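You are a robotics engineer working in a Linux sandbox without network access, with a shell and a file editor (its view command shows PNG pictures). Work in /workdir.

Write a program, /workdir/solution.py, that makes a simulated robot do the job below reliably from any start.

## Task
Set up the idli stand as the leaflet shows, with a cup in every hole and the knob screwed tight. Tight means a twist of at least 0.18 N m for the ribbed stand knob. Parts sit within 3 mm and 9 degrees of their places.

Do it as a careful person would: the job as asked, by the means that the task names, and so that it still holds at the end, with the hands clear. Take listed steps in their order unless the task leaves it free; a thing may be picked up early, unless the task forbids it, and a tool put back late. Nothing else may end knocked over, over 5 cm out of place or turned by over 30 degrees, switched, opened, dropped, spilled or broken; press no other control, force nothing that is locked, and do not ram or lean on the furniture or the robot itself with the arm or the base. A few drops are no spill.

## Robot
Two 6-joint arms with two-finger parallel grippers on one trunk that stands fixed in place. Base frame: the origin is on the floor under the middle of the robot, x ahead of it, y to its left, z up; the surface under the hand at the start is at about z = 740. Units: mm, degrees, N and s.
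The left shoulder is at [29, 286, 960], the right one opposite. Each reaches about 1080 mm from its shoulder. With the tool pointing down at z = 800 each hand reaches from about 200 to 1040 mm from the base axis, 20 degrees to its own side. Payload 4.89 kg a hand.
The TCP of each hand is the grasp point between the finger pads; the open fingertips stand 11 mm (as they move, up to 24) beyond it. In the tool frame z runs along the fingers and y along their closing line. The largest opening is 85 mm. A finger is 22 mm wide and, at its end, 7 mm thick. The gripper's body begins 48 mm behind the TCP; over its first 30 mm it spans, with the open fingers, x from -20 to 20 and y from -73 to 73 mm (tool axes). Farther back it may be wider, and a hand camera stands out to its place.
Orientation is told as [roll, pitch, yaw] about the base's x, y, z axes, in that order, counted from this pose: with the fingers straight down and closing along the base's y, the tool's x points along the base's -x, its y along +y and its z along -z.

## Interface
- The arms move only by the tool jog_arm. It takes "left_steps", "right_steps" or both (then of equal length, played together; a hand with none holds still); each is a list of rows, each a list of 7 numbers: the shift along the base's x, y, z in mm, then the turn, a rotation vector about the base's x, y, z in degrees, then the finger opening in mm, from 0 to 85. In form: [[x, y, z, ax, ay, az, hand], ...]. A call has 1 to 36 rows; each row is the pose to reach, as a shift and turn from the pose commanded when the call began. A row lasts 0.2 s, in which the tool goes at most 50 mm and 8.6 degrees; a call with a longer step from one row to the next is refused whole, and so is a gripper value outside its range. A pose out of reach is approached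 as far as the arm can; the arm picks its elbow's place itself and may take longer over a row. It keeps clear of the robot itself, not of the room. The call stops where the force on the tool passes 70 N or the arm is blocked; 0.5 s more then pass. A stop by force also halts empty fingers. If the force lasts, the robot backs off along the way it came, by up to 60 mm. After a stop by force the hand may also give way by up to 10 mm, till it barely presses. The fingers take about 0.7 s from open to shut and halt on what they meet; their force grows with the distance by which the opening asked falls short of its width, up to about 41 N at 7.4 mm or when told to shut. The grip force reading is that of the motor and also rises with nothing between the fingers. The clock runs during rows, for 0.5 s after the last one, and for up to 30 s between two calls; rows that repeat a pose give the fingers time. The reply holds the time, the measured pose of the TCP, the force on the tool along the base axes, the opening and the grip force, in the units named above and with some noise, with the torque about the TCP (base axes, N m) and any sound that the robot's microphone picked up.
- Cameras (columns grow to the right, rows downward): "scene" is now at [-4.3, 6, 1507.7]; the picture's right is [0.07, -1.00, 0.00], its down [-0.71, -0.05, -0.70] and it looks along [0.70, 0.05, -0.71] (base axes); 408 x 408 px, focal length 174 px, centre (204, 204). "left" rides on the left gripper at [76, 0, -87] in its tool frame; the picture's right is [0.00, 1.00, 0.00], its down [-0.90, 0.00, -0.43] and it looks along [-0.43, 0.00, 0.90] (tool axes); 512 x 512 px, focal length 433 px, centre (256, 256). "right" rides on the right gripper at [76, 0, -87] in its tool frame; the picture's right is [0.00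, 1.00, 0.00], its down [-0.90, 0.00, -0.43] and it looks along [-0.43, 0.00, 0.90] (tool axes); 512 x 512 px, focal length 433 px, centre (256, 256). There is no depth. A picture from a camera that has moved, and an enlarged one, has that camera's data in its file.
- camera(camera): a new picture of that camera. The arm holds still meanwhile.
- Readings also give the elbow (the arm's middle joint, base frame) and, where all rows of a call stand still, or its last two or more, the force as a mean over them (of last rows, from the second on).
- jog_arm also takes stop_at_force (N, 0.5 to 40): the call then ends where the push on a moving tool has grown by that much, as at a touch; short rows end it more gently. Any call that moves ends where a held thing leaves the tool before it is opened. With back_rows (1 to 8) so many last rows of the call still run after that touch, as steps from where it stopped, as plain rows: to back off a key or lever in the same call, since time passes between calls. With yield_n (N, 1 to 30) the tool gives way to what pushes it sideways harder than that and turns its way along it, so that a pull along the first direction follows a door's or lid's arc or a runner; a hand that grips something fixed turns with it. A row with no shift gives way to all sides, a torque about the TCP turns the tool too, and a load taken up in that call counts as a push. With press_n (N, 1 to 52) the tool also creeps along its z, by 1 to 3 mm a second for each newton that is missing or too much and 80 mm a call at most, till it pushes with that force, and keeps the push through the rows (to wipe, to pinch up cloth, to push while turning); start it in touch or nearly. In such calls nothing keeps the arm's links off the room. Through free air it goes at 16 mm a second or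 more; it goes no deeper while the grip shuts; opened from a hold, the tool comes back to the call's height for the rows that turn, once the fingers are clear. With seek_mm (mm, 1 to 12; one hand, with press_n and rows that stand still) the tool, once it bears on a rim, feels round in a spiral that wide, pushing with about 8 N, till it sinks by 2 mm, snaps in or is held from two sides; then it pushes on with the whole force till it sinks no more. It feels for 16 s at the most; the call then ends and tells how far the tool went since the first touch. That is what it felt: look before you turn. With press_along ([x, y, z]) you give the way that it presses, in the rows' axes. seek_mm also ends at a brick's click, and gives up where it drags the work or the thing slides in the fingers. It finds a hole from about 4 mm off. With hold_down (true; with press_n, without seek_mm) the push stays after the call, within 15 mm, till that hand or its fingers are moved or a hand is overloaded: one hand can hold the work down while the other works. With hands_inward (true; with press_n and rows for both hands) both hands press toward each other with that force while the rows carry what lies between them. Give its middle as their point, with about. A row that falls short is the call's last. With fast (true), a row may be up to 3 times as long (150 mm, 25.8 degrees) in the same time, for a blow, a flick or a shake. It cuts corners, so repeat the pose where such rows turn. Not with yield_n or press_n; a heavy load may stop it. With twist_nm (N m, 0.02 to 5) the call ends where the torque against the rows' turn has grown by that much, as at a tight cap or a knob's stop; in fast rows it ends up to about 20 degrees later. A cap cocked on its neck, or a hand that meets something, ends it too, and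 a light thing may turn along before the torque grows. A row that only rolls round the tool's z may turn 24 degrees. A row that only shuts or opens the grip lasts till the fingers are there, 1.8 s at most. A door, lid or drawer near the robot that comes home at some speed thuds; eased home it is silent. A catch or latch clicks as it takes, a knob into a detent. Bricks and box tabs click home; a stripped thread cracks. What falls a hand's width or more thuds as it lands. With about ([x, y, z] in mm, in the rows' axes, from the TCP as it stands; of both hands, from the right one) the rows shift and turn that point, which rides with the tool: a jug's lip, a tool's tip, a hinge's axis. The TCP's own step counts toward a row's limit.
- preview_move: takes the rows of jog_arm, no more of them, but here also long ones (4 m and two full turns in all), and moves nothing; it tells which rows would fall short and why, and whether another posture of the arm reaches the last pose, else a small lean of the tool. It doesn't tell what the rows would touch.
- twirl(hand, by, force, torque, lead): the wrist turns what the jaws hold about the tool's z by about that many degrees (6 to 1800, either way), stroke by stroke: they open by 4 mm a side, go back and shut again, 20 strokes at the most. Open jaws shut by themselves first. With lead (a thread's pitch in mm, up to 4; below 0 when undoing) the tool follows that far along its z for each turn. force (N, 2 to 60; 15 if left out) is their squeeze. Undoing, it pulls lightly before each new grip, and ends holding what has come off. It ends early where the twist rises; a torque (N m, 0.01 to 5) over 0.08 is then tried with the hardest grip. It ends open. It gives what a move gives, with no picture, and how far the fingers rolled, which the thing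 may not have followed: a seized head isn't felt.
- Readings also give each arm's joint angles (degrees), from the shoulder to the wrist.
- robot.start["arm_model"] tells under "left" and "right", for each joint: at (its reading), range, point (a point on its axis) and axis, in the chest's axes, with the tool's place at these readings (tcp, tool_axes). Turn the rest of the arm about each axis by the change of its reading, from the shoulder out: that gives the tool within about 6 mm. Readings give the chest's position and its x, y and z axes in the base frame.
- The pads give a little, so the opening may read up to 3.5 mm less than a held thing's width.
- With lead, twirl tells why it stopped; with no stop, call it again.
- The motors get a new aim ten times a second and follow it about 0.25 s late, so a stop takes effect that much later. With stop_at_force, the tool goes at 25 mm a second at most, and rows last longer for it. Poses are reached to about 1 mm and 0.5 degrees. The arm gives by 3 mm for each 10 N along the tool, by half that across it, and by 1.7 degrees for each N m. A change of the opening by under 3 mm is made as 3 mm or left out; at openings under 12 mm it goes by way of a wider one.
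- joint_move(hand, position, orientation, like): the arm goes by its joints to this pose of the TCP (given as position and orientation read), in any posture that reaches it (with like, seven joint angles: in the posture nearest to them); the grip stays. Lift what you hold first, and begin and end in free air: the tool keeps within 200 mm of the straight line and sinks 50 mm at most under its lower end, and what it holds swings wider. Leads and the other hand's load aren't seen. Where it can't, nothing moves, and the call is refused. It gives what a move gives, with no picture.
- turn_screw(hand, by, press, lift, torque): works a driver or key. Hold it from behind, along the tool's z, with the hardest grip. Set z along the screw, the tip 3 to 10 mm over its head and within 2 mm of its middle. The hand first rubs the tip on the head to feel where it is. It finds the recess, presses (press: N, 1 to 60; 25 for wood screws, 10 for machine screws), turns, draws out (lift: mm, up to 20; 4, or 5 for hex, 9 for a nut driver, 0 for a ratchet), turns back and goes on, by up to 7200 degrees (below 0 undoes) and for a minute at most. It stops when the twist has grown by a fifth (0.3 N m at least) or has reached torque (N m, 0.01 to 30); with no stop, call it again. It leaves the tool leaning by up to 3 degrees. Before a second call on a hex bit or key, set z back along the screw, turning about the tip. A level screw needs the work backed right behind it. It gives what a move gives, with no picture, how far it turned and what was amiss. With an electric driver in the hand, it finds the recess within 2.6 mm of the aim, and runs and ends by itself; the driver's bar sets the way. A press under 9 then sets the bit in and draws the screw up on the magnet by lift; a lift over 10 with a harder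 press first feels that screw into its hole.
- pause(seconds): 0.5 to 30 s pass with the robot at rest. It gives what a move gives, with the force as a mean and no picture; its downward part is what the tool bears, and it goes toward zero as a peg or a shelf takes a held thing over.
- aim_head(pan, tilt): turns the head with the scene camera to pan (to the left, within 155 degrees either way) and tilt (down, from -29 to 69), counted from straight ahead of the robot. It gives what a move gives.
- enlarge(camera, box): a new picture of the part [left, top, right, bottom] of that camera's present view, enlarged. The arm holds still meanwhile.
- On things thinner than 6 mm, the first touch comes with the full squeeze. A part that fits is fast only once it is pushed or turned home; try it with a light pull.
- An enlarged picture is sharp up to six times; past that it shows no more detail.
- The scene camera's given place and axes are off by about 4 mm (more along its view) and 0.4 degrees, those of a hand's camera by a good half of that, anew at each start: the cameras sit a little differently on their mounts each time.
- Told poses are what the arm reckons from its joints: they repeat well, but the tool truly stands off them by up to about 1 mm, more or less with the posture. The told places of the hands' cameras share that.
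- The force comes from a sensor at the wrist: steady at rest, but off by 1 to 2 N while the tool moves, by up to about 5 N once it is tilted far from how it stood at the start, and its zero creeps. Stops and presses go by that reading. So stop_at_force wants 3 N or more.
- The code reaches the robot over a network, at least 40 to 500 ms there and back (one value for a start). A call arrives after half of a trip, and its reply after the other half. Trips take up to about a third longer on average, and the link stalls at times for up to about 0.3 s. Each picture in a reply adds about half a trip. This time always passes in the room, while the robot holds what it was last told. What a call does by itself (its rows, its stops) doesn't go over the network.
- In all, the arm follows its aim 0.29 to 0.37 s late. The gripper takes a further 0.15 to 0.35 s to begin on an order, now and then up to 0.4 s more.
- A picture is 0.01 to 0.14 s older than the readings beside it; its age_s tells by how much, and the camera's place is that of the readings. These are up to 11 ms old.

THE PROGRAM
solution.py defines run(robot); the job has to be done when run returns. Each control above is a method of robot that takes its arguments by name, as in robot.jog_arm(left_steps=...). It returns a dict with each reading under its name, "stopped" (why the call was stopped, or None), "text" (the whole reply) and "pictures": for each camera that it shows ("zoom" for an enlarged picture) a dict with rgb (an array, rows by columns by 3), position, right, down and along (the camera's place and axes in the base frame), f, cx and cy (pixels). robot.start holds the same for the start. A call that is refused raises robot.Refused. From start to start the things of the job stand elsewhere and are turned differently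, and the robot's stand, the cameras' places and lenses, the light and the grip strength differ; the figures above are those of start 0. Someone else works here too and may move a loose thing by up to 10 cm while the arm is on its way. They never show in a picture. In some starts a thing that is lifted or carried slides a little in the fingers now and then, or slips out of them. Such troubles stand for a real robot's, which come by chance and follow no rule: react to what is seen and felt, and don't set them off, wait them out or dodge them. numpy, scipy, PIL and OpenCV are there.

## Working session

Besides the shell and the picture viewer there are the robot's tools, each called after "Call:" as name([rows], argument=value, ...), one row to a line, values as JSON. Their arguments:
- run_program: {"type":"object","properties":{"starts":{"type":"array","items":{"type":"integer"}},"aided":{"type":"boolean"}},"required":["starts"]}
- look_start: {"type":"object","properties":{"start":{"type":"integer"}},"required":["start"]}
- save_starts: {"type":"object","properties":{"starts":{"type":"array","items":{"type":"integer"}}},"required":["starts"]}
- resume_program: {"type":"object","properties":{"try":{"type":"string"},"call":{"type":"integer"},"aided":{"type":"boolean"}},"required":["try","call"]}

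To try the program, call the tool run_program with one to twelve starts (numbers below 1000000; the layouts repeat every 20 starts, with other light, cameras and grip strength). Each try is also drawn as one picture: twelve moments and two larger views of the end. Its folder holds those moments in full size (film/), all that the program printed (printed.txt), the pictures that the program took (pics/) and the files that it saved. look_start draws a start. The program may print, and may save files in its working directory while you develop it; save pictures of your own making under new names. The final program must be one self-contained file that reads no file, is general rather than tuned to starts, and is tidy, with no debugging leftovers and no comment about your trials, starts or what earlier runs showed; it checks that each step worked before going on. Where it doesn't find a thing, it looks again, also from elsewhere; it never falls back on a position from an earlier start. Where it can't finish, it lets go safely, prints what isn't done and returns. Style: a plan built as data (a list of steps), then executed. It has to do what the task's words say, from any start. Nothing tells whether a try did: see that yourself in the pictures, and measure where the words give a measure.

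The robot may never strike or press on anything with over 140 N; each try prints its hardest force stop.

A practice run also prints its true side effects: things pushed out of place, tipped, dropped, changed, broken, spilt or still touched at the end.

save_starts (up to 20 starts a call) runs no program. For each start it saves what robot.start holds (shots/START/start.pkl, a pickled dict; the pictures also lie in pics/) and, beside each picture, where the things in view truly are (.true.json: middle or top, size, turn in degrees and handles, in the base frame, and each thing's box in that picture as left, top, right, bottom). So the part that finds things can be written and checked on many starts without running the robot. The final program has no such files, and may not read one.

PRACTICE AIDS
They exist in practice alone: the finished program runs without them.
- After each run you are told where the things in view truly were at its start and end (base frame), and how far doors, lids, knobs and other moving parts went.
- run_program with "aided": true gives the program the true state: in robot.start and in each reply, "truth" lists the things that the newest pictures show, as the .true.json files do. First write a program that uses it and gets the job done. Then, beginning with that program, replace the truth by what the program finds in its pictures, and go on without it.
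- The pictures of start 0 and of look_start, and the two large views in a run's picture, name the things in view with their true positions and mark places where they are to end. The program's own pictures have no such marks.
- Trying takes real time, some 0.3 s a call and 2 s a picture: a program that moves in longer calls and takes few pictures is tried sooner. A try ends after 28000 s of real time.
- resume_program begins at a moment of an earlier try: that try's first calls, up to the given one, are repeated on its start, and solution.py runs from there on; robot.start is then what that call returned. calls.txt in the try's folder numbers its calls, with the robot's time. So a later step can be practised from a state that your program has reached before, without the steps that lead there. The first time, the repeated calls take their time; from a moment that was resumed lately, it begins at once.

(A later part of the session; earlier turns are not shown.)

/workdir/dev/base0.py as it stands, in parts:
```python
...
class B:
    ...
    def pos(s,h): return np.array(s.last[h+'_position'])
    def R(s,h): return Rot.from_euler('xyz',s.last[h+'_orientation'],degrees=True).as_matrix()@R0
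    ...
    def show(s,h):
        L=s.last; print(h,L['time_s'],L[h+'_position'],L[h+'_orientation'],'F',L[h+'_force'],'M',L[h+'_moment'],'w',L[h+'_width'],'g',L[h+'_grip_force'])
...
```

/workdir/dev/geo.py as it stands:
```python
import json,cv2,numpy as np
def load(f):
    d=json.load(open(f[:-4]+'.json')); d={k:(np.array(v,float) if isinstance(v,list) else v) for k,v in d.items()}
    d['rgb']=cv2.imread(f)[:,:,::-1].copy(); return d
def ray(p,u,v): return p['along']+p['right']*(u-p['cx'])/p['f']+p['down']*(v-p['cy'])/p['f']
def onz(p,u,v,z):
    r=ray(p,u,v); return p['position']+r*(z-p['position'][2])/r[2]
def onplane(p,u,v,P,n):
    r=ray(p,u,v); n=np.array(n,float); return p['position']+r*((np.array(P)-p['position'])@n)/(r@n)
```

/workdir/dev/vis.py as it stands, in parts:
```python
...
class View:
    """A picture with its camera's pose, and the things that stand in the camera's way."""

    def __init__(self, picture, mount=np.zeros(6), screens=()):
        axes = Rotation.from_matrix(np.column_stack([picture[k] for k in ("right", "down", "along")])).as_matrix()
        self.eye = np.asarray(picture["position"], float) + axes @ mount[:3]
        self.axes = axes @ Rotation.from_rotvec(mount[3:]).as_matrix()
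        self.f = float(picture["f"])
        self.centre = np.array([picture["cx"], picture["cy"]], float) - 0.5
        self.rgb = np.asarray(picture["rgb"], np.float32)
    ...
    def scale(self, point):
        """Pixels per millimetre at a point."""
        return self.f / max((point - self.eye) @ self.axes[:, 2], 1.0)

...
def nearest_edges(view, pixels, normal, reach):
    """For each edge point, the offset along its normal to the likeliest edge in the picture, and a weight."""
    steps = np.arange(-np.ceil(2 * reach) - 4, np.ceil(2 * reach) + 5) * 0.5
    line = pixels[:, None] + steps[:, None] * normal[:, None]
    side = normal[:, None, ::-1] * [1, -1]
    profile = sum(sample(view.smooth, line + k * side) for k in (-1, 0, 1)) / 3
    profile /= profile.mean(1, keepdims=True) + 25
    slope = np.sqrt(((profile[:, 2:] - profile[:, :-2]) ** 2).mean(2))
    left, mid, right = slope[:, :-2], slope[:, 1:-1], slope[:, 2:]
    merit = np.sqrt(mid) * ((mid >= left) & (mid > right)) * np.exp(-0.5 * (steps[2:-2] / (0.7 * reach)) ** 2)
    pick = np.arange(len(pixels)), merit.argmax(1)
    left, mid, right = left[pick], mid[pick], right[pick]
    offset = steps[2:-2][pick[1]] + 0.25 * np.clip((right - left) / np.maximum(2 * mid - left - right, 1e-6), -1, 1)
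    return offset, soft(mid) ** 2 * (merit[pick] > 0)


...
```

View /workdir/view/a.jpg

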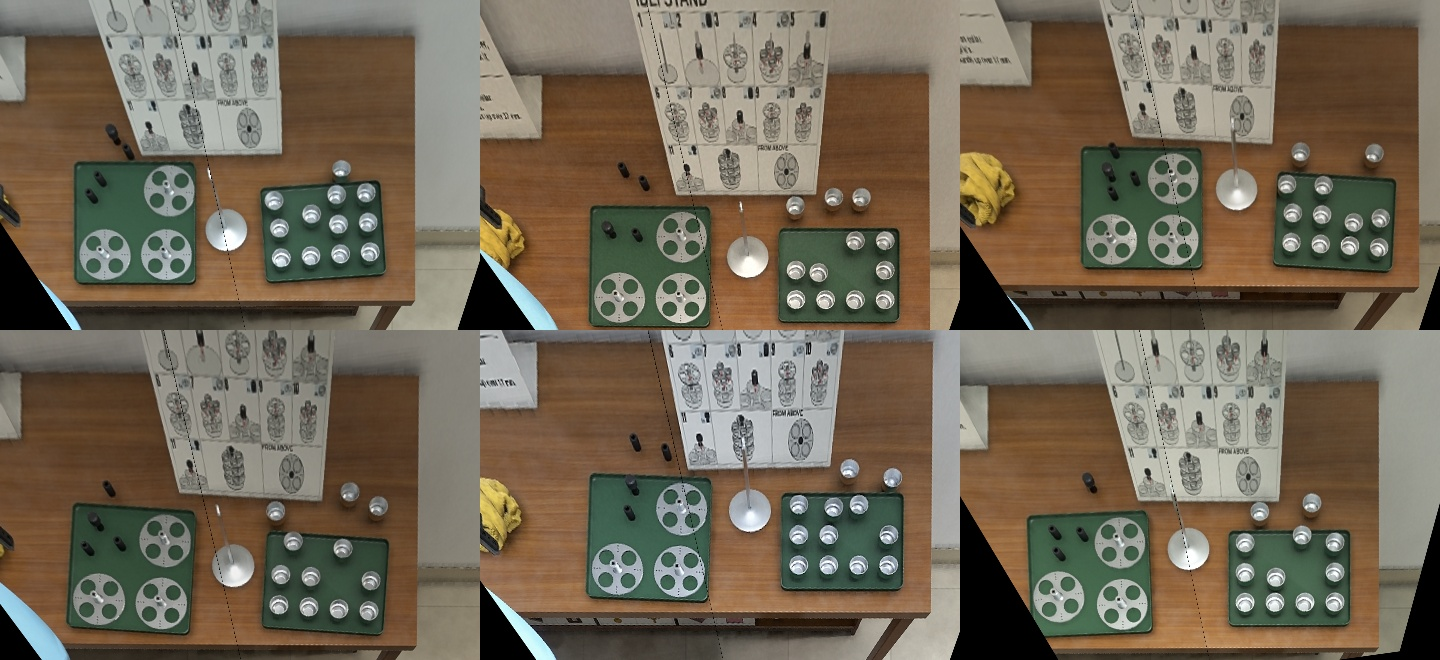

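```bash
cd /workdir; cat > dev/p1_model.py <<'E'
"""Sets up the idli stand as its leaflet shows: three tiers of spacer, plate and four cups, then the knob.

Every part is found by fitting its known outline to camera pictures, is measured again in the fingers, and is
carried all the way to its seat. Lengths are in mm, angles in degrees, forces in N.
"""
from dataclasses import dataclass, field, replace
from itertools import product

import cv2
import numpy as np
from scipy import ndimage
from scipy.optimize import least_squares
from scipy.spatial.transform import Rotation

# ---------------------------------------------------------------------------------------------- the kit

UP = np.array([0.0, 0.0, 1.0])
TABLE = 740.0
TRAY = TABLE + 4.0
WORK_AREA = ((330.0, 1150.0), (-600.0, 800.0))

HEIGHT = {"foot": 163.0, "spacer": 24.0, "plate": 22.0, "cup": 26.0, "knob": 32.0}
RADIUS = {"foot": 62.0, "spacer": 11.5, "plate": 76.0, "cup": 26.0, "knob": 15.0}
FOOT_SEAT = 12.0
ROD_SIDE = 8.0
ROD_SHOULDER = 142.0
CUP_SINK = 7.0
HOLES = [(47.5 * np.cos(a), 47.5 * np.sin(a)) for a in np.radians([45, 135, 225, 315])]
VENTS = [(r * np.cos(a), r * np.sin(a)) for a in np.radians([0, 90, 180, 270]) for r in (52.5, 60.5, 68.5)]


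@dataclass(frozen=True)
class Drum:
    """A cylinder in a part's frame; `edges` names what shows of it: top, bottom, wall."""
    radius: float
    bottom: float
    top: float
    edges: str = "tbw"
    centre: tuple = (0.0, 0.0)
    hollow: bool = False


SHAPES = {
    "foot": [Drum(62, 0, 6, "t"), Drum(5.7, 6, ROD_SHOULDER, ""), Drum(2.9, 146, 162, "w")],
    "spacer": [Drum(11.5, 0.4, 23.6), Drum(6.6, 23.9, 24, "t", hollow=True)],
    "plate": [Drum(75.8, 0, 3, "tb"), Drum(11, 6, 21.2, "tw")]
    + [Drum(22.6, 0, 3, "tb", centre, True) for centre in HOLES]
    + [Drum(1.8, 0, 3, "t", centre, True) for centre in VENTS],
    "cup": [Drum(26, 10, 26), Drum(16, 0, 10, "")],
    "knob": [Drum(15, 19, 31), Drum(9, 7, 19, "w"), Drum(10.9, 0, 5, "bw")],
}


def unit(vectors):
    return vectors / np.maximum(np.linalg.norm(vectors, axis=-1, keepdims=True), 1e-9)


def turn(axis, degrees):
    return Rotation.from_euler(axis, degrees, degrees=True).as_matrix()


def wrap(degrees, period=360.0):
    return (degrees + period / 2) % period - period / 2


def apart(a, b):
    """The level distance between two points."""
    return float(np.hypot(a[0] - b[0], a[1] - b[1]))


def slab(start, way, low, high):
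    """Where lines enter and leave the layer between two values."""
    way = np.where(np.abs(way) < 1e-9, 1e-9, way)
    first, second = (low - start) / way, (high - start) / way
    return np.minimum(first, second), np.maximum(first, second)


@dataclass(eq=False)
class Part:
    """A part's pose: `pos` is the middle of its underside, the z of `rot` its axis."""
    kind: str
    pos: np.ndarray
    rot: np.ndarray = field(default_factory=lambda: np.eye(3))
    score: float = 0.0

    @property
    def yaw(self):
        return np.degrees(np.arctan2(self.rot[1, 0], self.rot[0, 0]))

    @property
    def tilt(self):
        return np.degrees(np.arccos(np.clip(self.rot[2, 2], -1, 1)))

    @property
    def middle(self):
        return self.world(UP * HEIGHT[self.kind] / 2)

    def local(self, points):
        return (points - self.pos) @ self.rot

    def world(self, points):
        return self.pos + np.asarray(points) @ self.rot.T

    def distance(self, points):
        """How far the points lie from the part; below 0 inside it."""
        local = self.local(points)
        radial, height = np.hypot(local[..., 0], local[..., 1]), local[..., 2]
        nearest = np.inf
        for drum in SHAPES[self.kind]:
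            if not drum.hollow:
                out, over = radial - drum.radius, np.maximum(drum.bottom - height, height - drum.top)
                nearest = np.minimum(nearest, np.where((out > 0) & (over > 0), np.hypot(out, over), np.maximum(out, over)))
        return nearest

    def hides(self, points, eye):
        """Which of the points the part hides from the eye."""
        start = self.local(points)
        way = self.local(eye) - start
        square = (way[:, :2] ** 2).sum(1) + 1e-9
        closest = -(way[:, :2] * start[:, :2]).sum(1) / square
        hidden = np.zeros(len(points), bool)
        for drum in SHAPES[self.kind]:
            if drum.hollow:
                continue
            enter, leave = slab(start[:, 2], way[:, 2], drum.bottom + 0.05, drum.top - 0.05)
            half = np.sqrt(np.maximum(closest ** 2 - ((start[:, :2] ** 2).sum(1) - (drum.radius - 0.1) ** 2) / square, 0))
            enter = np.maximum(np.maximum(enter, closest - half), 0)
            leave = np.minimum(np.minimum(leave, closest + half), 1)
            blocked = leave > enter
            ends = start[:, :2] + np.stack([enter, leave])[..., None] * way[:, :2]
            for hole in SHAPES[self.kind]:
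                if hole.hollow and hole.bottom <= drum.bottom and blocked.any():
                    blocked &= (np.linalg.norm(ends - hole.centre, axis=2) > hole.radius + 0.1).any(0)
            hidden |= blocked
        return hidden

    def outline(self, eye, spacing):
        """Points on the edges that show from the eye, with their tangents and outward directions."""
        seen_from = self.local(eye)
        reach, bearing = np.hypot(*seen_from[:2]), np.arctan2(seen_from[1], seen_from[0])
        rows = []
        for drum in SHAPES[self.kind]:
            count = int(np.clip(2 * np.pi * drum.radius / spacing, 0, 96))
            angle = (np.arange(count) + 0.5) * 2 * np.pi / max(count, 1)
            out = np.column_stack([np.cos(angle), np.sin(angle), 0 * angle])
            for letter, height in (("t", drum.top), ("b", drum.bottom)):
                if letter in drum.edges and count >= 6:
                    rows.append(([*drum.centre, height] + drum.radius * out, np.cross(UP, out), -out if drum.hollow else out))
            if "w" in drum.edges and reach > 2 * drum.radius:
                heights = np.arange(drum.bottom + spacing / 2, drum.top, spacing)[:, None]
                for angle in bearing + np.array([-1, 1]) * np.arccos(drum.radius / reach):
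                    out = np.array([np.cos(angle), np.sin(angle), 0.0]) + 0 * heights
                    rows.append((drum.radius * out + heights * UP, UP + 0 * heights, out))
        points, along, out = (np.vstack(column) for column in zip(*rows))
        points = self.world(points)
        shown = ~self.hides(points, eye)
        return points[shown], along[shown] @ self.rot.T, out[shown] @ self.rot.T


class Leaflet(Part):
    """The leaflet on its prop, a wedge: `pos` is the middle of its lower edge, and it leans back along its x."""
    HALF_WIDTH, LENGTH, DEPTH = 210.0, 300.0, 195.0
    SLOPE = np.array([np.sin(np.radians(29)), 0.0, np.cos(np.radians(29))])

    def distance(self, points):
        x, y, z = np.moveaxis(self.local(points), -1, 0)
        beyond = np.stack([z * self.SLOPE[0] - x * self.SLOPE[2], np.abs(y) - self.HALF_WIDTH,
                           z - self.LENGTH * self.SLOPE[2], x - self.DEPTH])
        return np.where(beyond.max(0) > 0, np.linalg.norm(np.maximum(beyond, 0), axis=0), beyond.max(0))

    def hides(self, points, eye):
        start = self.local(points)
        way = self.local(eye) - start
        front = np.array([-self.SLOPE[2], 0.0, self.SLOPE[0]])
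        spans = [slab(start @ front, way @ front, -1e4, 0), slab(start[:, 0], way[:, 0], 0, self.DEPTH),
                 slab(start[:, 1], way[:, 1], -self.HALF_WIDTH, self.HALF_WIDTH),
                 slab(start[:, 2], way[:, 2], 0, self.LENGTH * self.SLOPE[2])]
        enter, leave = zip(*spans)
        return np.minimum(np.min(leave, 0), 1) > np.maximum(np.max(enter, 0), 0)

    def outline(self, eye, spacing):
        across = np.array([0.0, 1.0, 0.0])
        lower = np.linspace(-self.HALF_WIDTH, self.HALF_WIDTH, 30)[:, None]
        upright = np.linspace(5, 130, 12)[:, None]
        rows = [(lower * across, across + 0 * lower, -self.SLOPE + 0 * lower)]
        rows += [(upright * self.SLOPE + side * self.HALF_WIDTH * across, self.SLOPE + 0 * upright, side * across + 0 * upright)
                 for side in (-1, 1)]
        points, along, out = (np.vstack(column) for column in zip(*rows))
        return self.world(points), along @ self.rot.T, out @ self.rot.T

E
cat > dev/p2_vision.py <<'E'

# ---------------------------------------------------------------------------------------------- seeing

SHADE = {"foot": "pale", "plate": "pale", "cup": "pale", "leaflet": "pale", "spacer": "dark", "knob": "dark"}
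RINGS = (("foot", 62, 6, 2.5), ("plate", 76, 7, 2.5), ("cup", 26, 28, 2.5), ("spacer", 13, 14, 4.0))
LEAST_MATCH = {"foot": 0.0, "plate": 0.0, "cup": 0.0, "spacer": 0.0, "knob": 0.0}


class View:
    """A picture with its camera's pose, and the things that stand in the camera's way."""

    def __init__(self, picture, mount=np.zeros(6), screens=()):
        axes = Rotation.from_matrix(np.column_stack([picture[k] for k in ("right", "down", "along")])).as_matrix()
        self.eye = np.asarray(picture["position"], float) + axes @ mount[:3]
        self.axes = axes @ Rotation.from_rotvec(mount[3:]).as_matrix()
        self.f = float(picture["f"])
        self.centre = np.array([picture["cx"], picture["cy"]], float) - 0.5
        self.rgb = np.asarray(picture["rgb"], np.float32)
        self.smooth = cv2.GaussianBlur(self.rgb, (0, 0), 0.7)
        self.screens = list(screens)
        self.tones = {}

    def tone(self, shade, blur):
        """The picture's smoothed logarithm: in colour, or high where it is pale or where it is dark."""
        level = int(np.clip(round(np.log(max(blur, 0.1) / 0.7) / np.log(1.4)), 0, 9))
        if (shade, level) not in self.tones:
            low, high = self.rgb.min(2), self.rgb.max(2)
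            image = {"colour": self.rgb, "pale": low, "dark": 2 * high - low}[shade]
            image = np.log(image + 25) * (-1 if shade == "dark" else 1)
            self.tones[shade, level] = cv2.GaussianBlur(image, (0, 0), 0.7 * 1.4 ** level)
        return self.tones[shade, level]

    def project(self, points):
        local = (points - self.eye) @ self.axes
        return self.centre + self.f * local[..., :2] / np.maximum(local[..., 2:], 1.0)

    def scale(self, point):
        """Pixels per millimetre at a point."""
        return self.f / max((point - self.eye) @ self.axes[:, 2], 30.0)

    def shows(self, points):
        pixels = self.project(points)
        shown = ((pixels > 2) & (pixels < np.array(self.rgb.shape[1::-1]) - 3)).all(-1)
        for screen in self.screens:
            shown[shown] = ~screen.hides(points[shown], self.eye)
        return shown

    def edges(self, part, spacing=1.0):
        """The part's edge points that are in view, their outward normals in the picture, and their share of all."""
        points, along, out = part.outline(self.eye, np.clip(3.0 / self.scale(part.pos), spacing, 8.0))
        shown = self.shows(points)
        points, along, out = points[shown], along[shown], out[shown]
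        pixels = self.project(points)
        normal = unit(self.project(points + 0.1 * along) - pixels)[:, ::-1] * [1, -1]
        normal[((self.project(points + 0.1 * out) - pixels) * normal).sum(1) < 0] *= -1
        return points, normal, shown.mean()


def sample(image, pixels):
    flat = pixels.reshape(-1, pixels.shape[-2], 2).astype(np.float32)
    values = cv2.remap(image, flat, None, cv2.INTER_LINEAR, borderMode=cv2.BORDER_REPLICATE)
    return values.reshape(pixels.shape[:-1] + image.shape[2:])


def contrast(view, points, normal, blur, shade):
    """How clearly the picture has an edge with the given normal at each point, from -1 to 1."""
    pixels, tone, gap = view.project(points), view.tone(shade, blur), 0.6 + 1.2 * blur
    across, along = (sample(tone, pixels - gap * way) - sample(tone, pixels + gap * way)
                     for way in (normal, normal[:, ::-1] * [1, -1]))
    if shade == "colour":
        across, along = np.sqrt((across ** 2).mean(-1)), np.sqrt((along ** 2).mean(-1))
    return (across - np.abs(along)) / (np.abs(across) + np.abs(along) + 0.12)


def match(view, part, slack=0.5, shade="colour"):
    """How well the picture shows the part at this pose, give or take `slack`."""
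    points, normal, _ = view.edges(part)
    if len(points) < 8:
        return 0.0
    return float(contrast(view, points, normal, slack * view.scale(part.pos) / 2, shade).mean())


def search(views, part, span, frame=np.eye(3), shade="colour"):
    """The part at its best shift within a box of half-widths `span` in the frame's axes, coarse to fine."""
    span = np.asarray(span, float)
    while span.max() > 0.8:
        step = min(span.max() / (8 if np.count_nonzero(span) < 3 else 5), 8.0)
        grid = np.meshgrid(*[np.arange(-round(s / step), round(s / step) + 1) * step for s in span])
        shifts = np.stack(grid, -1).reshape(-1, 3) @ frame.T
        scores = -0.02 * np.linalg.norm(shifts, axis=1) / span.max()
        for view in views:
            points, normal, _ = view.edges(part, max(2.0, step))
            if len(points) >= 4:
                scores += contrast(view, points + shifts[:, None], normal, 0.55 * step * view.scale(part.pos), shade).mean(1)
        part = replace(part, pos=part.pos + shifts[scores.argmax()])
        span = np.minimum(span, 1.5 * step)
    return part


def nearest_edges(view, pixels, normal, reach):
    """For each edge point, the offset along its normal to the likeliest edge in the picture, and a weight."""
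    steps = np.arange(-np.ceil(2 * reach) - 4, np.ceil(2 * reach) + 5) * 0.5
    line = pixels[:, None] + steps[:, None] * normal[:, None]
    side = normal[:, None, ::-1] * [1, -1]
    profile = sum(sample(view.smooth, line + k * side) for k in (-1, 0, 1)) / 3
    profile /= profile.mean(1, keepdims=True) + 25
    slope = np.sqrt(((profile[:, 2:] - profile[:, :-2]) ** 2).mean(2))
    left, mid, right, steps = slope[:, :-2], slope[:, 1:-1], slope[:, 2:], steps[2:-2]
    merit = np.sqrt(mid) * ((mid >= left) & (mid > right)) * np.exp(-0.5 * (steps / (0.7 * reach)) ** 2)
    pick = np.arange(len(pixels)), merit.argmax(1)
    left, mid, right = left[pick], mid[pick], right[pick]
    offset = steps[pick[1]] + 0.25 * np.clip((right - left) / np.maximum(2 * mid - left - right, 1e-6), -1, 1)
    return offset, mid / (mid + 0.03) * (merit[pick] > 0)


def edge_equations(view, part, reach):
    """For the part's edge points: their motion in the picture per mm, the motion wanted, and a weight."""
    points, normal, _ = view.edges(part)
    if len(points) < 4:
        return np.zeros((0, 3)), np.zeros((0, 3)), np.zeros(0), np.zeros(0)
    pixels, scale = view.project(points), view.scale(part.pos)
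    reach = max(1.5, reach * scale)
    offset, weight = nearest_edges(view, pixels, normal, reach)
    pull = np.stack([((view.project(points + 0.01 * e) - pixels) * normal).sum(1) / 0.01 for e in np.eye(3)], 1)
    return points, pull, offset, weight / (1 + (offset / (0.4 * reach)) ** 2) / (1 + 0.15 * scale)


def refine(views, part, doubt, frame=np.eye(3)):
    """The part fitted to the pictures' edges. `doubt` bounds its shift and its turn, in the frame's axes."""
    doubt = np.concatenate([doubt[:3], np.radians(doubt[3:])])
    change, fitted = np.zeros(6), part
    for reach in (2.0, 1.5, 1.0, 0.7, 0.5, 0.5):
        matrix, wanted = np.eye(6), -change
        for view in views:
            points, pull, offset, weight = edge_equations(view, fitted, reach)
            rows = np.hstack([pull @ frame, np.cross(points - fitted.pos, pull) @ frame]) * doubt * weight[:, None]
            matrix, wanted = matrix + rows.T @ rows, wanted + rows.T @ (offset * weight)
        change = change + np.linalg.solve(matrix, wanted)
        shift, spin = (change * doubt).reshape(2, 3) @ frame.T
        fitted = replace(part, pos=part.pos + shift, rot=Rotation.from_rotvec(spin).as_matrix() @ part.rot)
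    return replace(fitted, score=max(match(view, fitted) for view in views))


def best_turn(views, part, angles, slack, shade="colour"):
    """The part turned about the vertical by the best of the angles."""
    turned = [replace(part, rot=turn("z", angle) @ part.rot) for angle in angles]
    return max(turned, key=lambda p: sum(match(view, p, slack, shade) for view in views))


def surroundings(view, part):
    """The shares of tray and of table top round a part."""
    angle = np.linspace(0, 2 * np.pi, 32, endpoint=False)
    ring = part.middle + (RADIUS[part.kind] + 9) * np.column_stack([np.cos(angle), np.sin(angle), 0 * angle])
    ring[:, 2] = TRAY
    ring = ring[view.shows(ring) & ~part.hides(ring, view.eye)]
    if len(ring) < 4:
        return 0.0, 0.0
    red, green, blue = sample(view.tone("colour", 1.0), view.project(ring)).T
    return np.mean((green - red > 0.1) & (green - blue > -0.05)), np.mean((red - green > 0.1) & (red - blue > 0.15))


def round_spots(view, kind, radius, height, blur, cell=2.5):
    """Places in the work area where the picture shows something round of this size and the kind's shade."""
    x, y = np.meshgrid(*[np.arange(low, high, cell) for low, high in WORK_AREA], indexing="ij")
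    points = np.stack([x, y, np.full_like(x, TABLE + height)], -1)
    shown = view.shows(points[::2, ::2].reshape(-1, 3)).reshape(x[::2, ::2].shape).repeat(2, 0).repeat(2, 1)
    if not shown.any():
        return []
    flat = sample(view.tone(SHADE[kind], view.scale(points[shown].mean(0))), view.project(points))
    slope = np.stack([ndimage.gaussian_filter(flat, blur / cell, order) for order in ((1, 0), (0, 1))]) * blur / cell
    slope *= shown / (np.hypot(*slope) + 0.06)
    offsets = np.mgrid[:2 * int(radius / cell) + 5, :2 * int(radius / cell) + 5] - int(radius / cell) - 2
    ring = np.exp(-(np.hypot(*offsets) - radius / cell) ** 2)
    inward = -offsets / np.maximum(np.hypot(*offsets), 1) * ring / ring.sum()
    score = sum(cv2.filter2D(g, -1, k.astype(np.float32), borderType=cv2.BORDER_CONSTANT) for g, k in zip(slope, inward))
    peaks = (score == ndimage.maximum_filter(score, int(1.2 * radius / cell))) & (score > 0.33) & shown
    return [np.array([*point[:2], TRAY]) for point in points[peaks][np.argsort(-score[peaks])][:24]]


def resting(view, kind, spot, span):
    """A part of this kind fitted near a spot, standing on what its surroundings show."""
    part = search([view], Part(kind, spot), (span, span, 0), shade=SHADE[kind])
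    if kind == "plate":
        part = best_turn([view], part, range(-45, 45, 4), 4.0, "pale")
    tray, table = surroundings(view, part)
    sight = part.middle - view.eye
    level = TRAY if tray > table and kind != "foot" else TABLE
    part = replace(part, pos=part.pos + sight * (level - part.pos[2]) / sight[2])
    part = refine([view], search([view], part, (3, 3, 0)), (2, 2, 0, 0, 0, 3 * (kind == "plate")))
    part.ground=tray+table; part.signed=match(view,part,1.0,SHADE[kind]); part.share=view.edges(part)[2]
    return part


def detect(view):
    """The loose parts that a picture shows."""
    found = []
    for kind, radius, height, blur in RINGS:
        for spot in round_spots(view, kind, radius, height, blur):
            kinds = ("spacer", "knob") if kind == "spacer" else (kind,)
            found.append(max((resting(view, k, spot, 16 if kind == "spacer" else 6) for k in kinds), key=lambda p: p.score))
    return found


def find_leaflet(views):
    """The leaflet's pose from pictures of the whole table."""
    guesses = [search(views[:1], Leaflet("leaflet", np.array([900.0, 100.0, TABLE + 2]), turn("z", yaw)), (300, 400, 0), shade="pale")
               for yaw in range(-24, 25, 6)]
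    leaflet = max(guesses, key=lambda guess: match(views[0], guess, 8.0, "pale"))
    for _ in range(2):
        leaflet = search(views, best_turn(views, leaflet, np.arange(-3, 3.1, 0.5), 4.0, "pale"), (12, 12, 0), shade="pale")
    return replace(leaflet, score=match(views[0], leaflet, 8.0, "pale"))

E
cat > dev/p3_hand.py <<'E'

# ---------------------------------------------------------------------------------------------- the hand and the arm

DOWN = np.diag([-1.0, 1.0, -1.0])
CAMERA_AT = np.array([76.0, 0.0, -87.0])
CAMERA_ALONG = np.array([-0.431, 0.0, 0.902])


def fingertip(opening):
    """How far the fingertips stand beyond the TCP."""
    return 24.3 - 13.3 * (opening / 85.0) ** 2.3


@dataclass
class Fingers:
    """The fingers as the hand's camera sees them."""
    pos: np.ndarray
    rot: np.ndarray
    opening: float

    def hides(self, points, eye):
        start = (points - self.pos) @ self.rot
        way = (eye - self.pos) @ self.rot - start
        half, tip = self.opening / 2, fingertip(self.opening)
        hidden = np.zeros(len(points), bool)
        for side in (np.array([1, 1, 1]), np.array([1, -1, 1])):
            for low, high in (([-13, half - 1, -25], [13, half + 16, tip + 2]), ([-21, half - 1, -60], [21, 75, tip - 36])):
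                enter, leave = slab(start * side, way * side, np.array(low), np.array(high))
                hidden |= np.minimum(leave.min(1), 1) > np.maximum(enter.max(1), 0)
        return hidden

E
cat > dev/lib.py <<'E'
import glob,json,pickle,sys,os
for _f in sorted(glob.glob('/workdir/dev/p[0-9]_*.py')): exec(compile(open(_f).read(),_f,'exec'))
from geo import load
np.set_printoptions(precision=2,suppress=True,linewidth=170)
def handview(p,m=np.zeros(6),w=85,extra=()):
    A=np.column_stack([p['right'],p['down'],p['along']]); C=np.column_stack([[0,1,0],[-.902,0,-.431],[-.431,0,.902]]); R=A@C.T
    return View(p,m,[Fingers(p['position']-R@CAMERA_AT,R,w),*extra])
def draw(v,parts,k=1,txt=True):
    im=cv2.resize(v.rgb[:,:,::-1].astype(np.uint8),None,fx=k,fy=k,interpolation=cv2.INTER_CUBIC)
    for p in parts:
        for u in v.project(v.edges(p)[0]): cv2.circle(im,tuple(int(round(x)) for x in ((u+.5)*k-.5)),1 if k>1 else 0,(0,0,255),-1)
        if txt: cv2.putText(im,f'{p.kind[:2]}{p.score:.2f}',tuple(int(x*k) for x in v.project(p.pos)),0,.4,(0,255,255),1)
    return im
def grid(ims,cols,out='/workdir/view/a.jpg',size=None):
    if size: ims=[cv2.resize(i,(size,size),interpolation=cv2.INTER_AREA) for i in ims]
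    ims=list(ims)
    while len(ims)%cols: ims.append(ims[0]*0)
    cv2.imwrite(out,np.vstack([np.hstack(ims[i:i+cols]) for i in range(0,len(ims),cols)]),[1,90])
E
cat > dev/t5.py <<'E'
import sys; sys.path.insert(0,'dev')
from lib import *; import time
mounts=pickle.load(open('dev/mounts.pkl','rb')); rows=[]; ims=[]
for s in[2,5,8,11,15,16]:
    F=sorted(glob.glob(f'runs/009_start{s}/pics/*.png')); t=time.time()
    V=[View(load(f)) for f in (F[2],F[3],F[4])]; lf=find_leaflet(V); print(s,lf.pos,lf.yaw,lf.score,time.time()-t)
    for f,v in [(F[3],V[1]),(F[4],V[2]),(F[5],handview(load(F[5]),mounts[s,'left'])),(F[13],handview(load(F[13]),mounts[s,'right']))]:
        v.screens.append(lf); t=time.time(); P=detect(v)
        for k in RADIUS:
            q=sorted([p for p in P if p.kind==k],key=lambda p:-p.score)
            if q and s in (2,15): print('  ',f[-12:-4],k,' '.join(f'{p.score:.2f}/{p.signed:.2f}/{p.ground:.1f}/{p.share:.1f}' for p in q))
        if s in (2,8,15): ims.append(draw(v,P))
    print(time.time()-t)
grid(ims,4,size=480)
E
python3 dev/t5.py
```

```text
2 [924.44 265.38 742.  ] -2.813963447434907e-17 0.7050160765647888 0.5702011585235596
   005_zoom foot 0.67/0.73/1.0/1.0
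   005_zoom spacer 0.49/0.16/1.0/1.0 0.45/0.41/0.9/1.0 0.45/0.41/0.9/1.0 0.44/0.41/1.0/1.0 0.44/0.41/1.0/1.0 0.37/0.17/1.0/1.0 0.16/0.09/1.0/1.0 0.14/-0.07/0.5/1.0 0.13/-0.15/0.8/1.0 0.09/0.05/0.9/1.0 0.08/0.02/0.2/1.0 0.06/-0.04/1.0/1.0 0.06/-0.12/1.0/1.0 0.05/-0.16/0.7/1.0 0.05/-0.07/1.0/1.0 0.04/-0.12/1.0/1.0 0.03/-0.15/0.6/1.0
   005_zoom plate 0.66/0.68/1.0/1.0 0.64/0.67/0.9/1.0 0.63/0.67/1.0/1.0
   005_zoom cup 0.48/0.41/0.9/1.0 0.47/0.46/1.0/1.0 0.47/0.39/1.0/1.0 0.18/0.16/0.9/0.8 0.16/-0.10/0.4/1.0 0.14/0.14/0.8/1.0 0.11/-0.02/0.3/1.0 0.11/-0.01/0.9/1.0 0.10/0.06/0.8/1.0 0.09/0.05/0.7/1.0 0.09/-0.07/0.9/1.0 0.09/0.00/0.4/1.0 0.09/0.02/0.6/1.0 0.08/-0.01/0.9/1.0 0.06/0.03/1.0/1.0 0.06/-0.00/0.6/1.0 0.05/0.02/1.0/1.0 0.05/-0.00/1.0/1.0 0.02/-0.02/0.6/1.0 -0.01/-0.04/0.4/1.0
   005_zoom knob 0.48/0.35/0.9/1.0 0.48/0.35/0.9/1.0 0.48/0.35/0.9/1.0 0.08/-0.03/0.4/1.0 0.07/0.03/0.6/1.0 0.04/-0.04/0.7/1.0 0.02/-0.08/0.4/1.0
   006_zoom foot 0.68/0.74/1.0/0.5
   006_zoom spacer 0.15/-0.04/0.5/1.0 0.15/-0.02/0.2/1.0 0.13/-0.05/0.4/1.0 0.10/-0.02/0.7/1.0 0.09/0.06/1.0/1.0 0.09/-0.04/0.8/1.0 0.07/-0.16/0.8/1.0 0.05/-0.12/0.9/1.0 0.02/-0.04/0.7/1.0 0.02/-0.08/0.8/1.0 0.02/-0.18/0.5/1.0
   006_zoom cup 0.54/0.49/1.0/1.0 0.52/0.49/1.0/1.0 0.50/0.42/1.0/1.0 0.49/0.45/1.0/1.0 0.49/0.45/1.0/1.0 0.49/0.49/1.0/1.0 0.49/0.50/1.0/1.0 0.49/0.40/0.9/1.0 0.48/0.48/1.0/1.0 0.48/0.45/1.0/1.0 0.47/0.44/1.0/1.0 0.41/0.44/0.7/1.0 0.19/0.11/0.9/0.8 0.17/0.15/0.9/0.7 0.15/0.14/0.3/1.0
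   006_zoom knob 0.12/0.10/0.6/1.0 0.12/0.06/0.6/1.0 0.10/0.08/0.6/1.0 0.10/-0.07/0.4/1.0 0.10/0.09/0.6/1.0 0.09/0.03/0.9/1.0 0.09/-0.03/0.4/1.0 0.08/0.04/0.5/1.0 0.07/0.00/0.9/1.0 0.02/-0.05/0.7/1.0 0.02/-0.09/0.7/1.0 0.01/-0.04/0.9/1.0 -0.02/-0.10/0.6/1.0
   009_left spacer 0.50/0.10/0.7/1.0 0.49/0.08/0.9/1.0 0.44/0.08/0.9/1.0 0.16/-0.02/0.8/1.0 0.06/-0.04/0.8/1.0 0.05/-0.15/0.6/1.0 0.03/-0.11/0.7/1.0 0.02/-0.10/1.0/0.8 0.01/-0.10/0.8/1.0
   009_left plate 0.70/0.72/0.9/1.0
   009_left cup 0.15/0.08/0.6/1.0 0.08/0.04/0.6/1.0
   009_left knob 0.38/0.30/1.0/1.0 0.37/0.30/1.0/1.0 0.33/0.24/0.1/1.0 0.28/0.14/0.5/1.0 0.28/0.16/0.2/1.0 0.27/0.13/0.3/1.0 0.27/0.14/0.6/1.0 0.27/0.17/0.5/1.0 0.26/0.16/0.3/1.0 0.26/0.18/0.2/1.0 0.25/0.19/0.2/1.0 0.25/0.20/0.4/1.0 0.24/0.16/0.5/1.0 0.24/0.19/0.2/1.0 0.04/-0.07/0.6/1.0
   31_right spacer 0.11/-0.01/0.7/1.0 0.10/-0.03/0.7/1.0 0.10/0.01/0.6/1.0 0.07/-0.13/0.7/1.0 0.05/-0.07/0.6/1.0 0.04/-0.04/0.6/1.0 0.04/-0.11/0.6/1.0 0.03/-0.05/0.7/1.0 0.03/-0.07/1.0/1.0 0.03/-0.06/1.0/1.0 0.03/-0.11/0.6/1.0 0.02/-0.03/1.0/1.0 0.01/-0.09/0.6/1.0
   31_right plate 0.01/-0.08/0.8/1.0
   31_right cup 0.64/0.68/1.0/1.0 0.64/0.69/1.0/1.0 0.63/0.54/0.9/1.0 0.62/0.55/1.0/1.0 0.60/0.39/0.9/0.9 0.59/0.63/1.0/1.0 0.58/0.55/0.9/1.0 0.57/0.63/1.0/1.0 0.57/0.63/1.0/1.0 0.55/0.43/0.9/1.0 0.55/0.53/0.9/1.0 0.50/0.37/0.9/1.0 0.16/0.02/1.0/0.8
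   31_right knob 0.14/-0.13/0.6/1.0 0.11/-0.10/0.6/1.0 0.10/-0.14/0.4/1.0 0.08/0.02/0.6/1.0 0.07/-0.05/0.8/1.0 0.06/-0.05/0.5/1.0 0.06/-0.02/1.0/1.0 0.02/0.02/0.9/1.0 -0.01/-0.07/0.6/0.8 -0.02/-0.03/0.6/1.0 -0.03/-0.08/0.6/1.0
1.5730924606323242
5 [804.28 101.88 742.  ] 0.5 0.7277160882949829 0.46161794662475586
1.6611919403076172
8 [587.66 380.22 742.  ] 0.4999999999999997 0.13571713864803314 0.5328371524810791
1.5451440811157227
11 [886.44 146.78 742.  ] -2.0 0.7218459248542786 0.4474213123321533
1.4839026927947998
15 [973.5   64.62 742.  ] 0.5 0.715859591960907 0.4635195732116699
   005_zoom foot 0.68/0.74/1.0/1.0
   005_zoom spacer 0.54/0.49/1.0/1.0 0.52/0.49/1.0/1.0 0.52/0.51/1.0/1.0 0.52/0.48/1.0/1.0 0.52/0.48/1.0/1.0 0.50/0.48/1.0/1.0 0.26/0.24/1.0/1.0 0.20/0.07/0.7/1.0 0.17/0.12/0.7/1.0 0.15/-0.06/0.2/1.0 0.12/0.15/0.9/1.0 0.09/-0.11/0.7/1.0 0.09/-0.10/1.0/1.0 0.07/-0.06/0.4/1.0 0.04/-0.10/1.0/1.0 0.04/-0.09/1.0/1.0 0.04/-0.13/0.8/1.0 0.03/0.06/0.7/1.0 0.01/-0.10/0.9/1.0
   005_zoom plate 0.62/0.65/1.0/1.0 0.59/0.62/1.0/1.0 0.59/0.62/1.0/1.0
   005_zoom cup 0.16/0.01/0.8/1.0 0.13/0.02/0.9/1.0 0.12/0.00/0.8/1.0 0.11/0.01/0.9/1.0 0.10/-0.06/0.5/1.0 0.08/-0.03/0.4/1.0 0.08/0.00/0.7/1.0 0.08/0.01/0.6/1.0 0.07/-0.02/1.0/1.0 0.06/-0.01/0.6/1.0 0.04/-0.06/0.7/1.0 0.02/-0.07/0.6/1.0
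   005_zoom knob 0.15/0.01/0.4/1.0 0.09/-0.03/0.3/1.0 0.08/-0.08/1.0/1.0 0.06/-0.05/1.0/1.0 0.06/-0.05/1.0/1.0
   006_zoom foot 0.68/0.73/1.0/1.0
   006_zoom spacer 0.23/0.16/0.7/1.0 0.19/-0.00/0.4/1.0 0.12/-0.01/0.8/1.0 0.12/-0.01/0.3/1.0 0.10/-0.04/0.7/1.0 0.07/-0.12/0.5/1.0 0.07/0.15/0.9/1.0 0.04/-0.06/0.8/1.0 0.04/-0.04/0.7/1.0 0.03/0.01/0.6/1.0 0.02/-0.10/0.4/1.0 0.02/-0.04/0.7/1.0 0.01/-0.17/0.2/1.0 0.01/-0.17/0.2/1.0
   006_zoom cup 0.52/0.42/1.0/1.0 0.51/0.46/1.0/1.0 0.51/0.39/1.0/1.0 0.50/0.47/1.0/1.0 0.49/0.41/1.0/1.0 0.49/0.40/1.0/1.0 0.49/0.42/0.9/1.0 0.49/0.45/1.0/1.0 0.48/0.49/0.9/1.0 0.48/0.35/1.0/1.0 0.48/0.49/1.0/1.0 0.47/0.29/1.0/1.0 0.21/0.10/0.9/0.7 0.18/0.02/0.9/0.8 0.16/0.17/0.3/1.0 0.16/0.00/0.8/1.0 0.15/0.15/0.3/1.0 0.15/0.04/0.9/0.8 0.10/0.01/1.0/0.8
   006_zoom knob 0.14/0.10/0.7/1.0 0.12/0.03/0.5/1.0 0.11/0.05/1.0/1.0 0.11/0.09/0.6/1.0 0.11/-0.02/0.9/1.0 0.09/0.05/0.9/1.0 0.09/-0.10/0.7/1.0 0.04/-0.03/0.7/1.0 0.03/-0.16/1.0/1.0 0.01/-0.03/0.0/1.0
   009_left spacer 0.48/0.13/1.0/1.0 0.45/0.08/0.9/1.0 0.37/-0.12/0.0/0.9 0.35/-0.38/1.0/1.0 0.05/-0.03/0.6/1.0 0.04/-0.13/0.9/1.0 0.04/-0.13/0.9/1.0 0.03/-0.16/1.0/1.0 0.02/-0.10/0.5/1.0 0.02/-0.07/1.0/1.0 0.02/-0.07/1.0/1.0
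   009_left plate 0.69/0.73/1.0/0.6 0.67/0.70/0.9/1.0 0.63/0.67/0.9/0.5
   009_left cup 0.08/0.02/0.2/1.0 0.08/0.06/0.2/1.0 0.06/0.00/0.6/1.0
   009_left knob 0.32/0.19/0.0/1.0 0.28/0.20/0.2/1.0 0.27/0.23/0.2/1.0 0.27/0.20/0.7/1.0 0.26/0.22/0.1/1.0 0.26/0.21/0.1/1.0 0.25/0.07/1.0/1.0 0.23/0.24/0.3/1.0 0.23/0.22/0.4/1.0 0.08/-0.10/0.4/1.0 0.06/-0.04/0.5/0.9 0.06/-0.15/0.5/1.0 0.05/-0.05/0.3/0.8
   31_right spacer 0.16/0.12/0.4/1.0 0.15/-0.04/0.7/1.0 0.10/-0.01/0.7/1.0 0.10/0.04/0.4/1.0 0.09/0.02/0.7/1.0 0.07/-0.04/0.7/1.0 0.06/0.02/0.6/1.0 0.06/-0.03/0.5/1.0 0.06/-0.14/0.9/1.0 0.05/-0.04/0.6/1.0 0.04/-0.05/0.9/1.0 0.04/-0.11/0.6/1.0 0.03/-0.02/0.8/1.0 0.01/-0.08/0.6/1.0 0.01/-0.22/0.5/1.0 -0.01/-0.07/0.7/1.0
   31_right plate 0.02/-0.08/0.5/1.0
   31_right cup 0.66/0.71/1.0/1.0 0.64/0.70/1.0/1.0 0.63/0.59/0.9/1.0 0.63/0.61/0.9/1.0 0.63/0.57/0.9/1.0 0.62/0.54/0.9/1.0 0.62/0.68/0.7/1.0 0.59/0.51/0.9/1.0 0.59/0.44/0.9/1.0 0.58/0.47/0.8/1.0 0.58/0.60/1.0/1.0 0.55/0.50/0.9/1.0 0.21/0.10/0.9/0.8 0.11/0.11/0.8/0.9
   31_right knob 0.13/-0.05/0.6/1.0 0.12/-0.11/0.6/1.0 0.08/-0.05/0.7/1.0 0.06/-0.04/0.6/0.9 0.04/-0.02/0.7/1.0 0.00/-0.07/1.0/1.0 -0.00/-0.09/1.0/0.9 -0.02/-0.11/0.5/1.0
1.6896133422851562
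16 [875.38 154.22 742.  ] 0.5 0.6654208898544312 0.5288002490997314
1.3566598892211914
```

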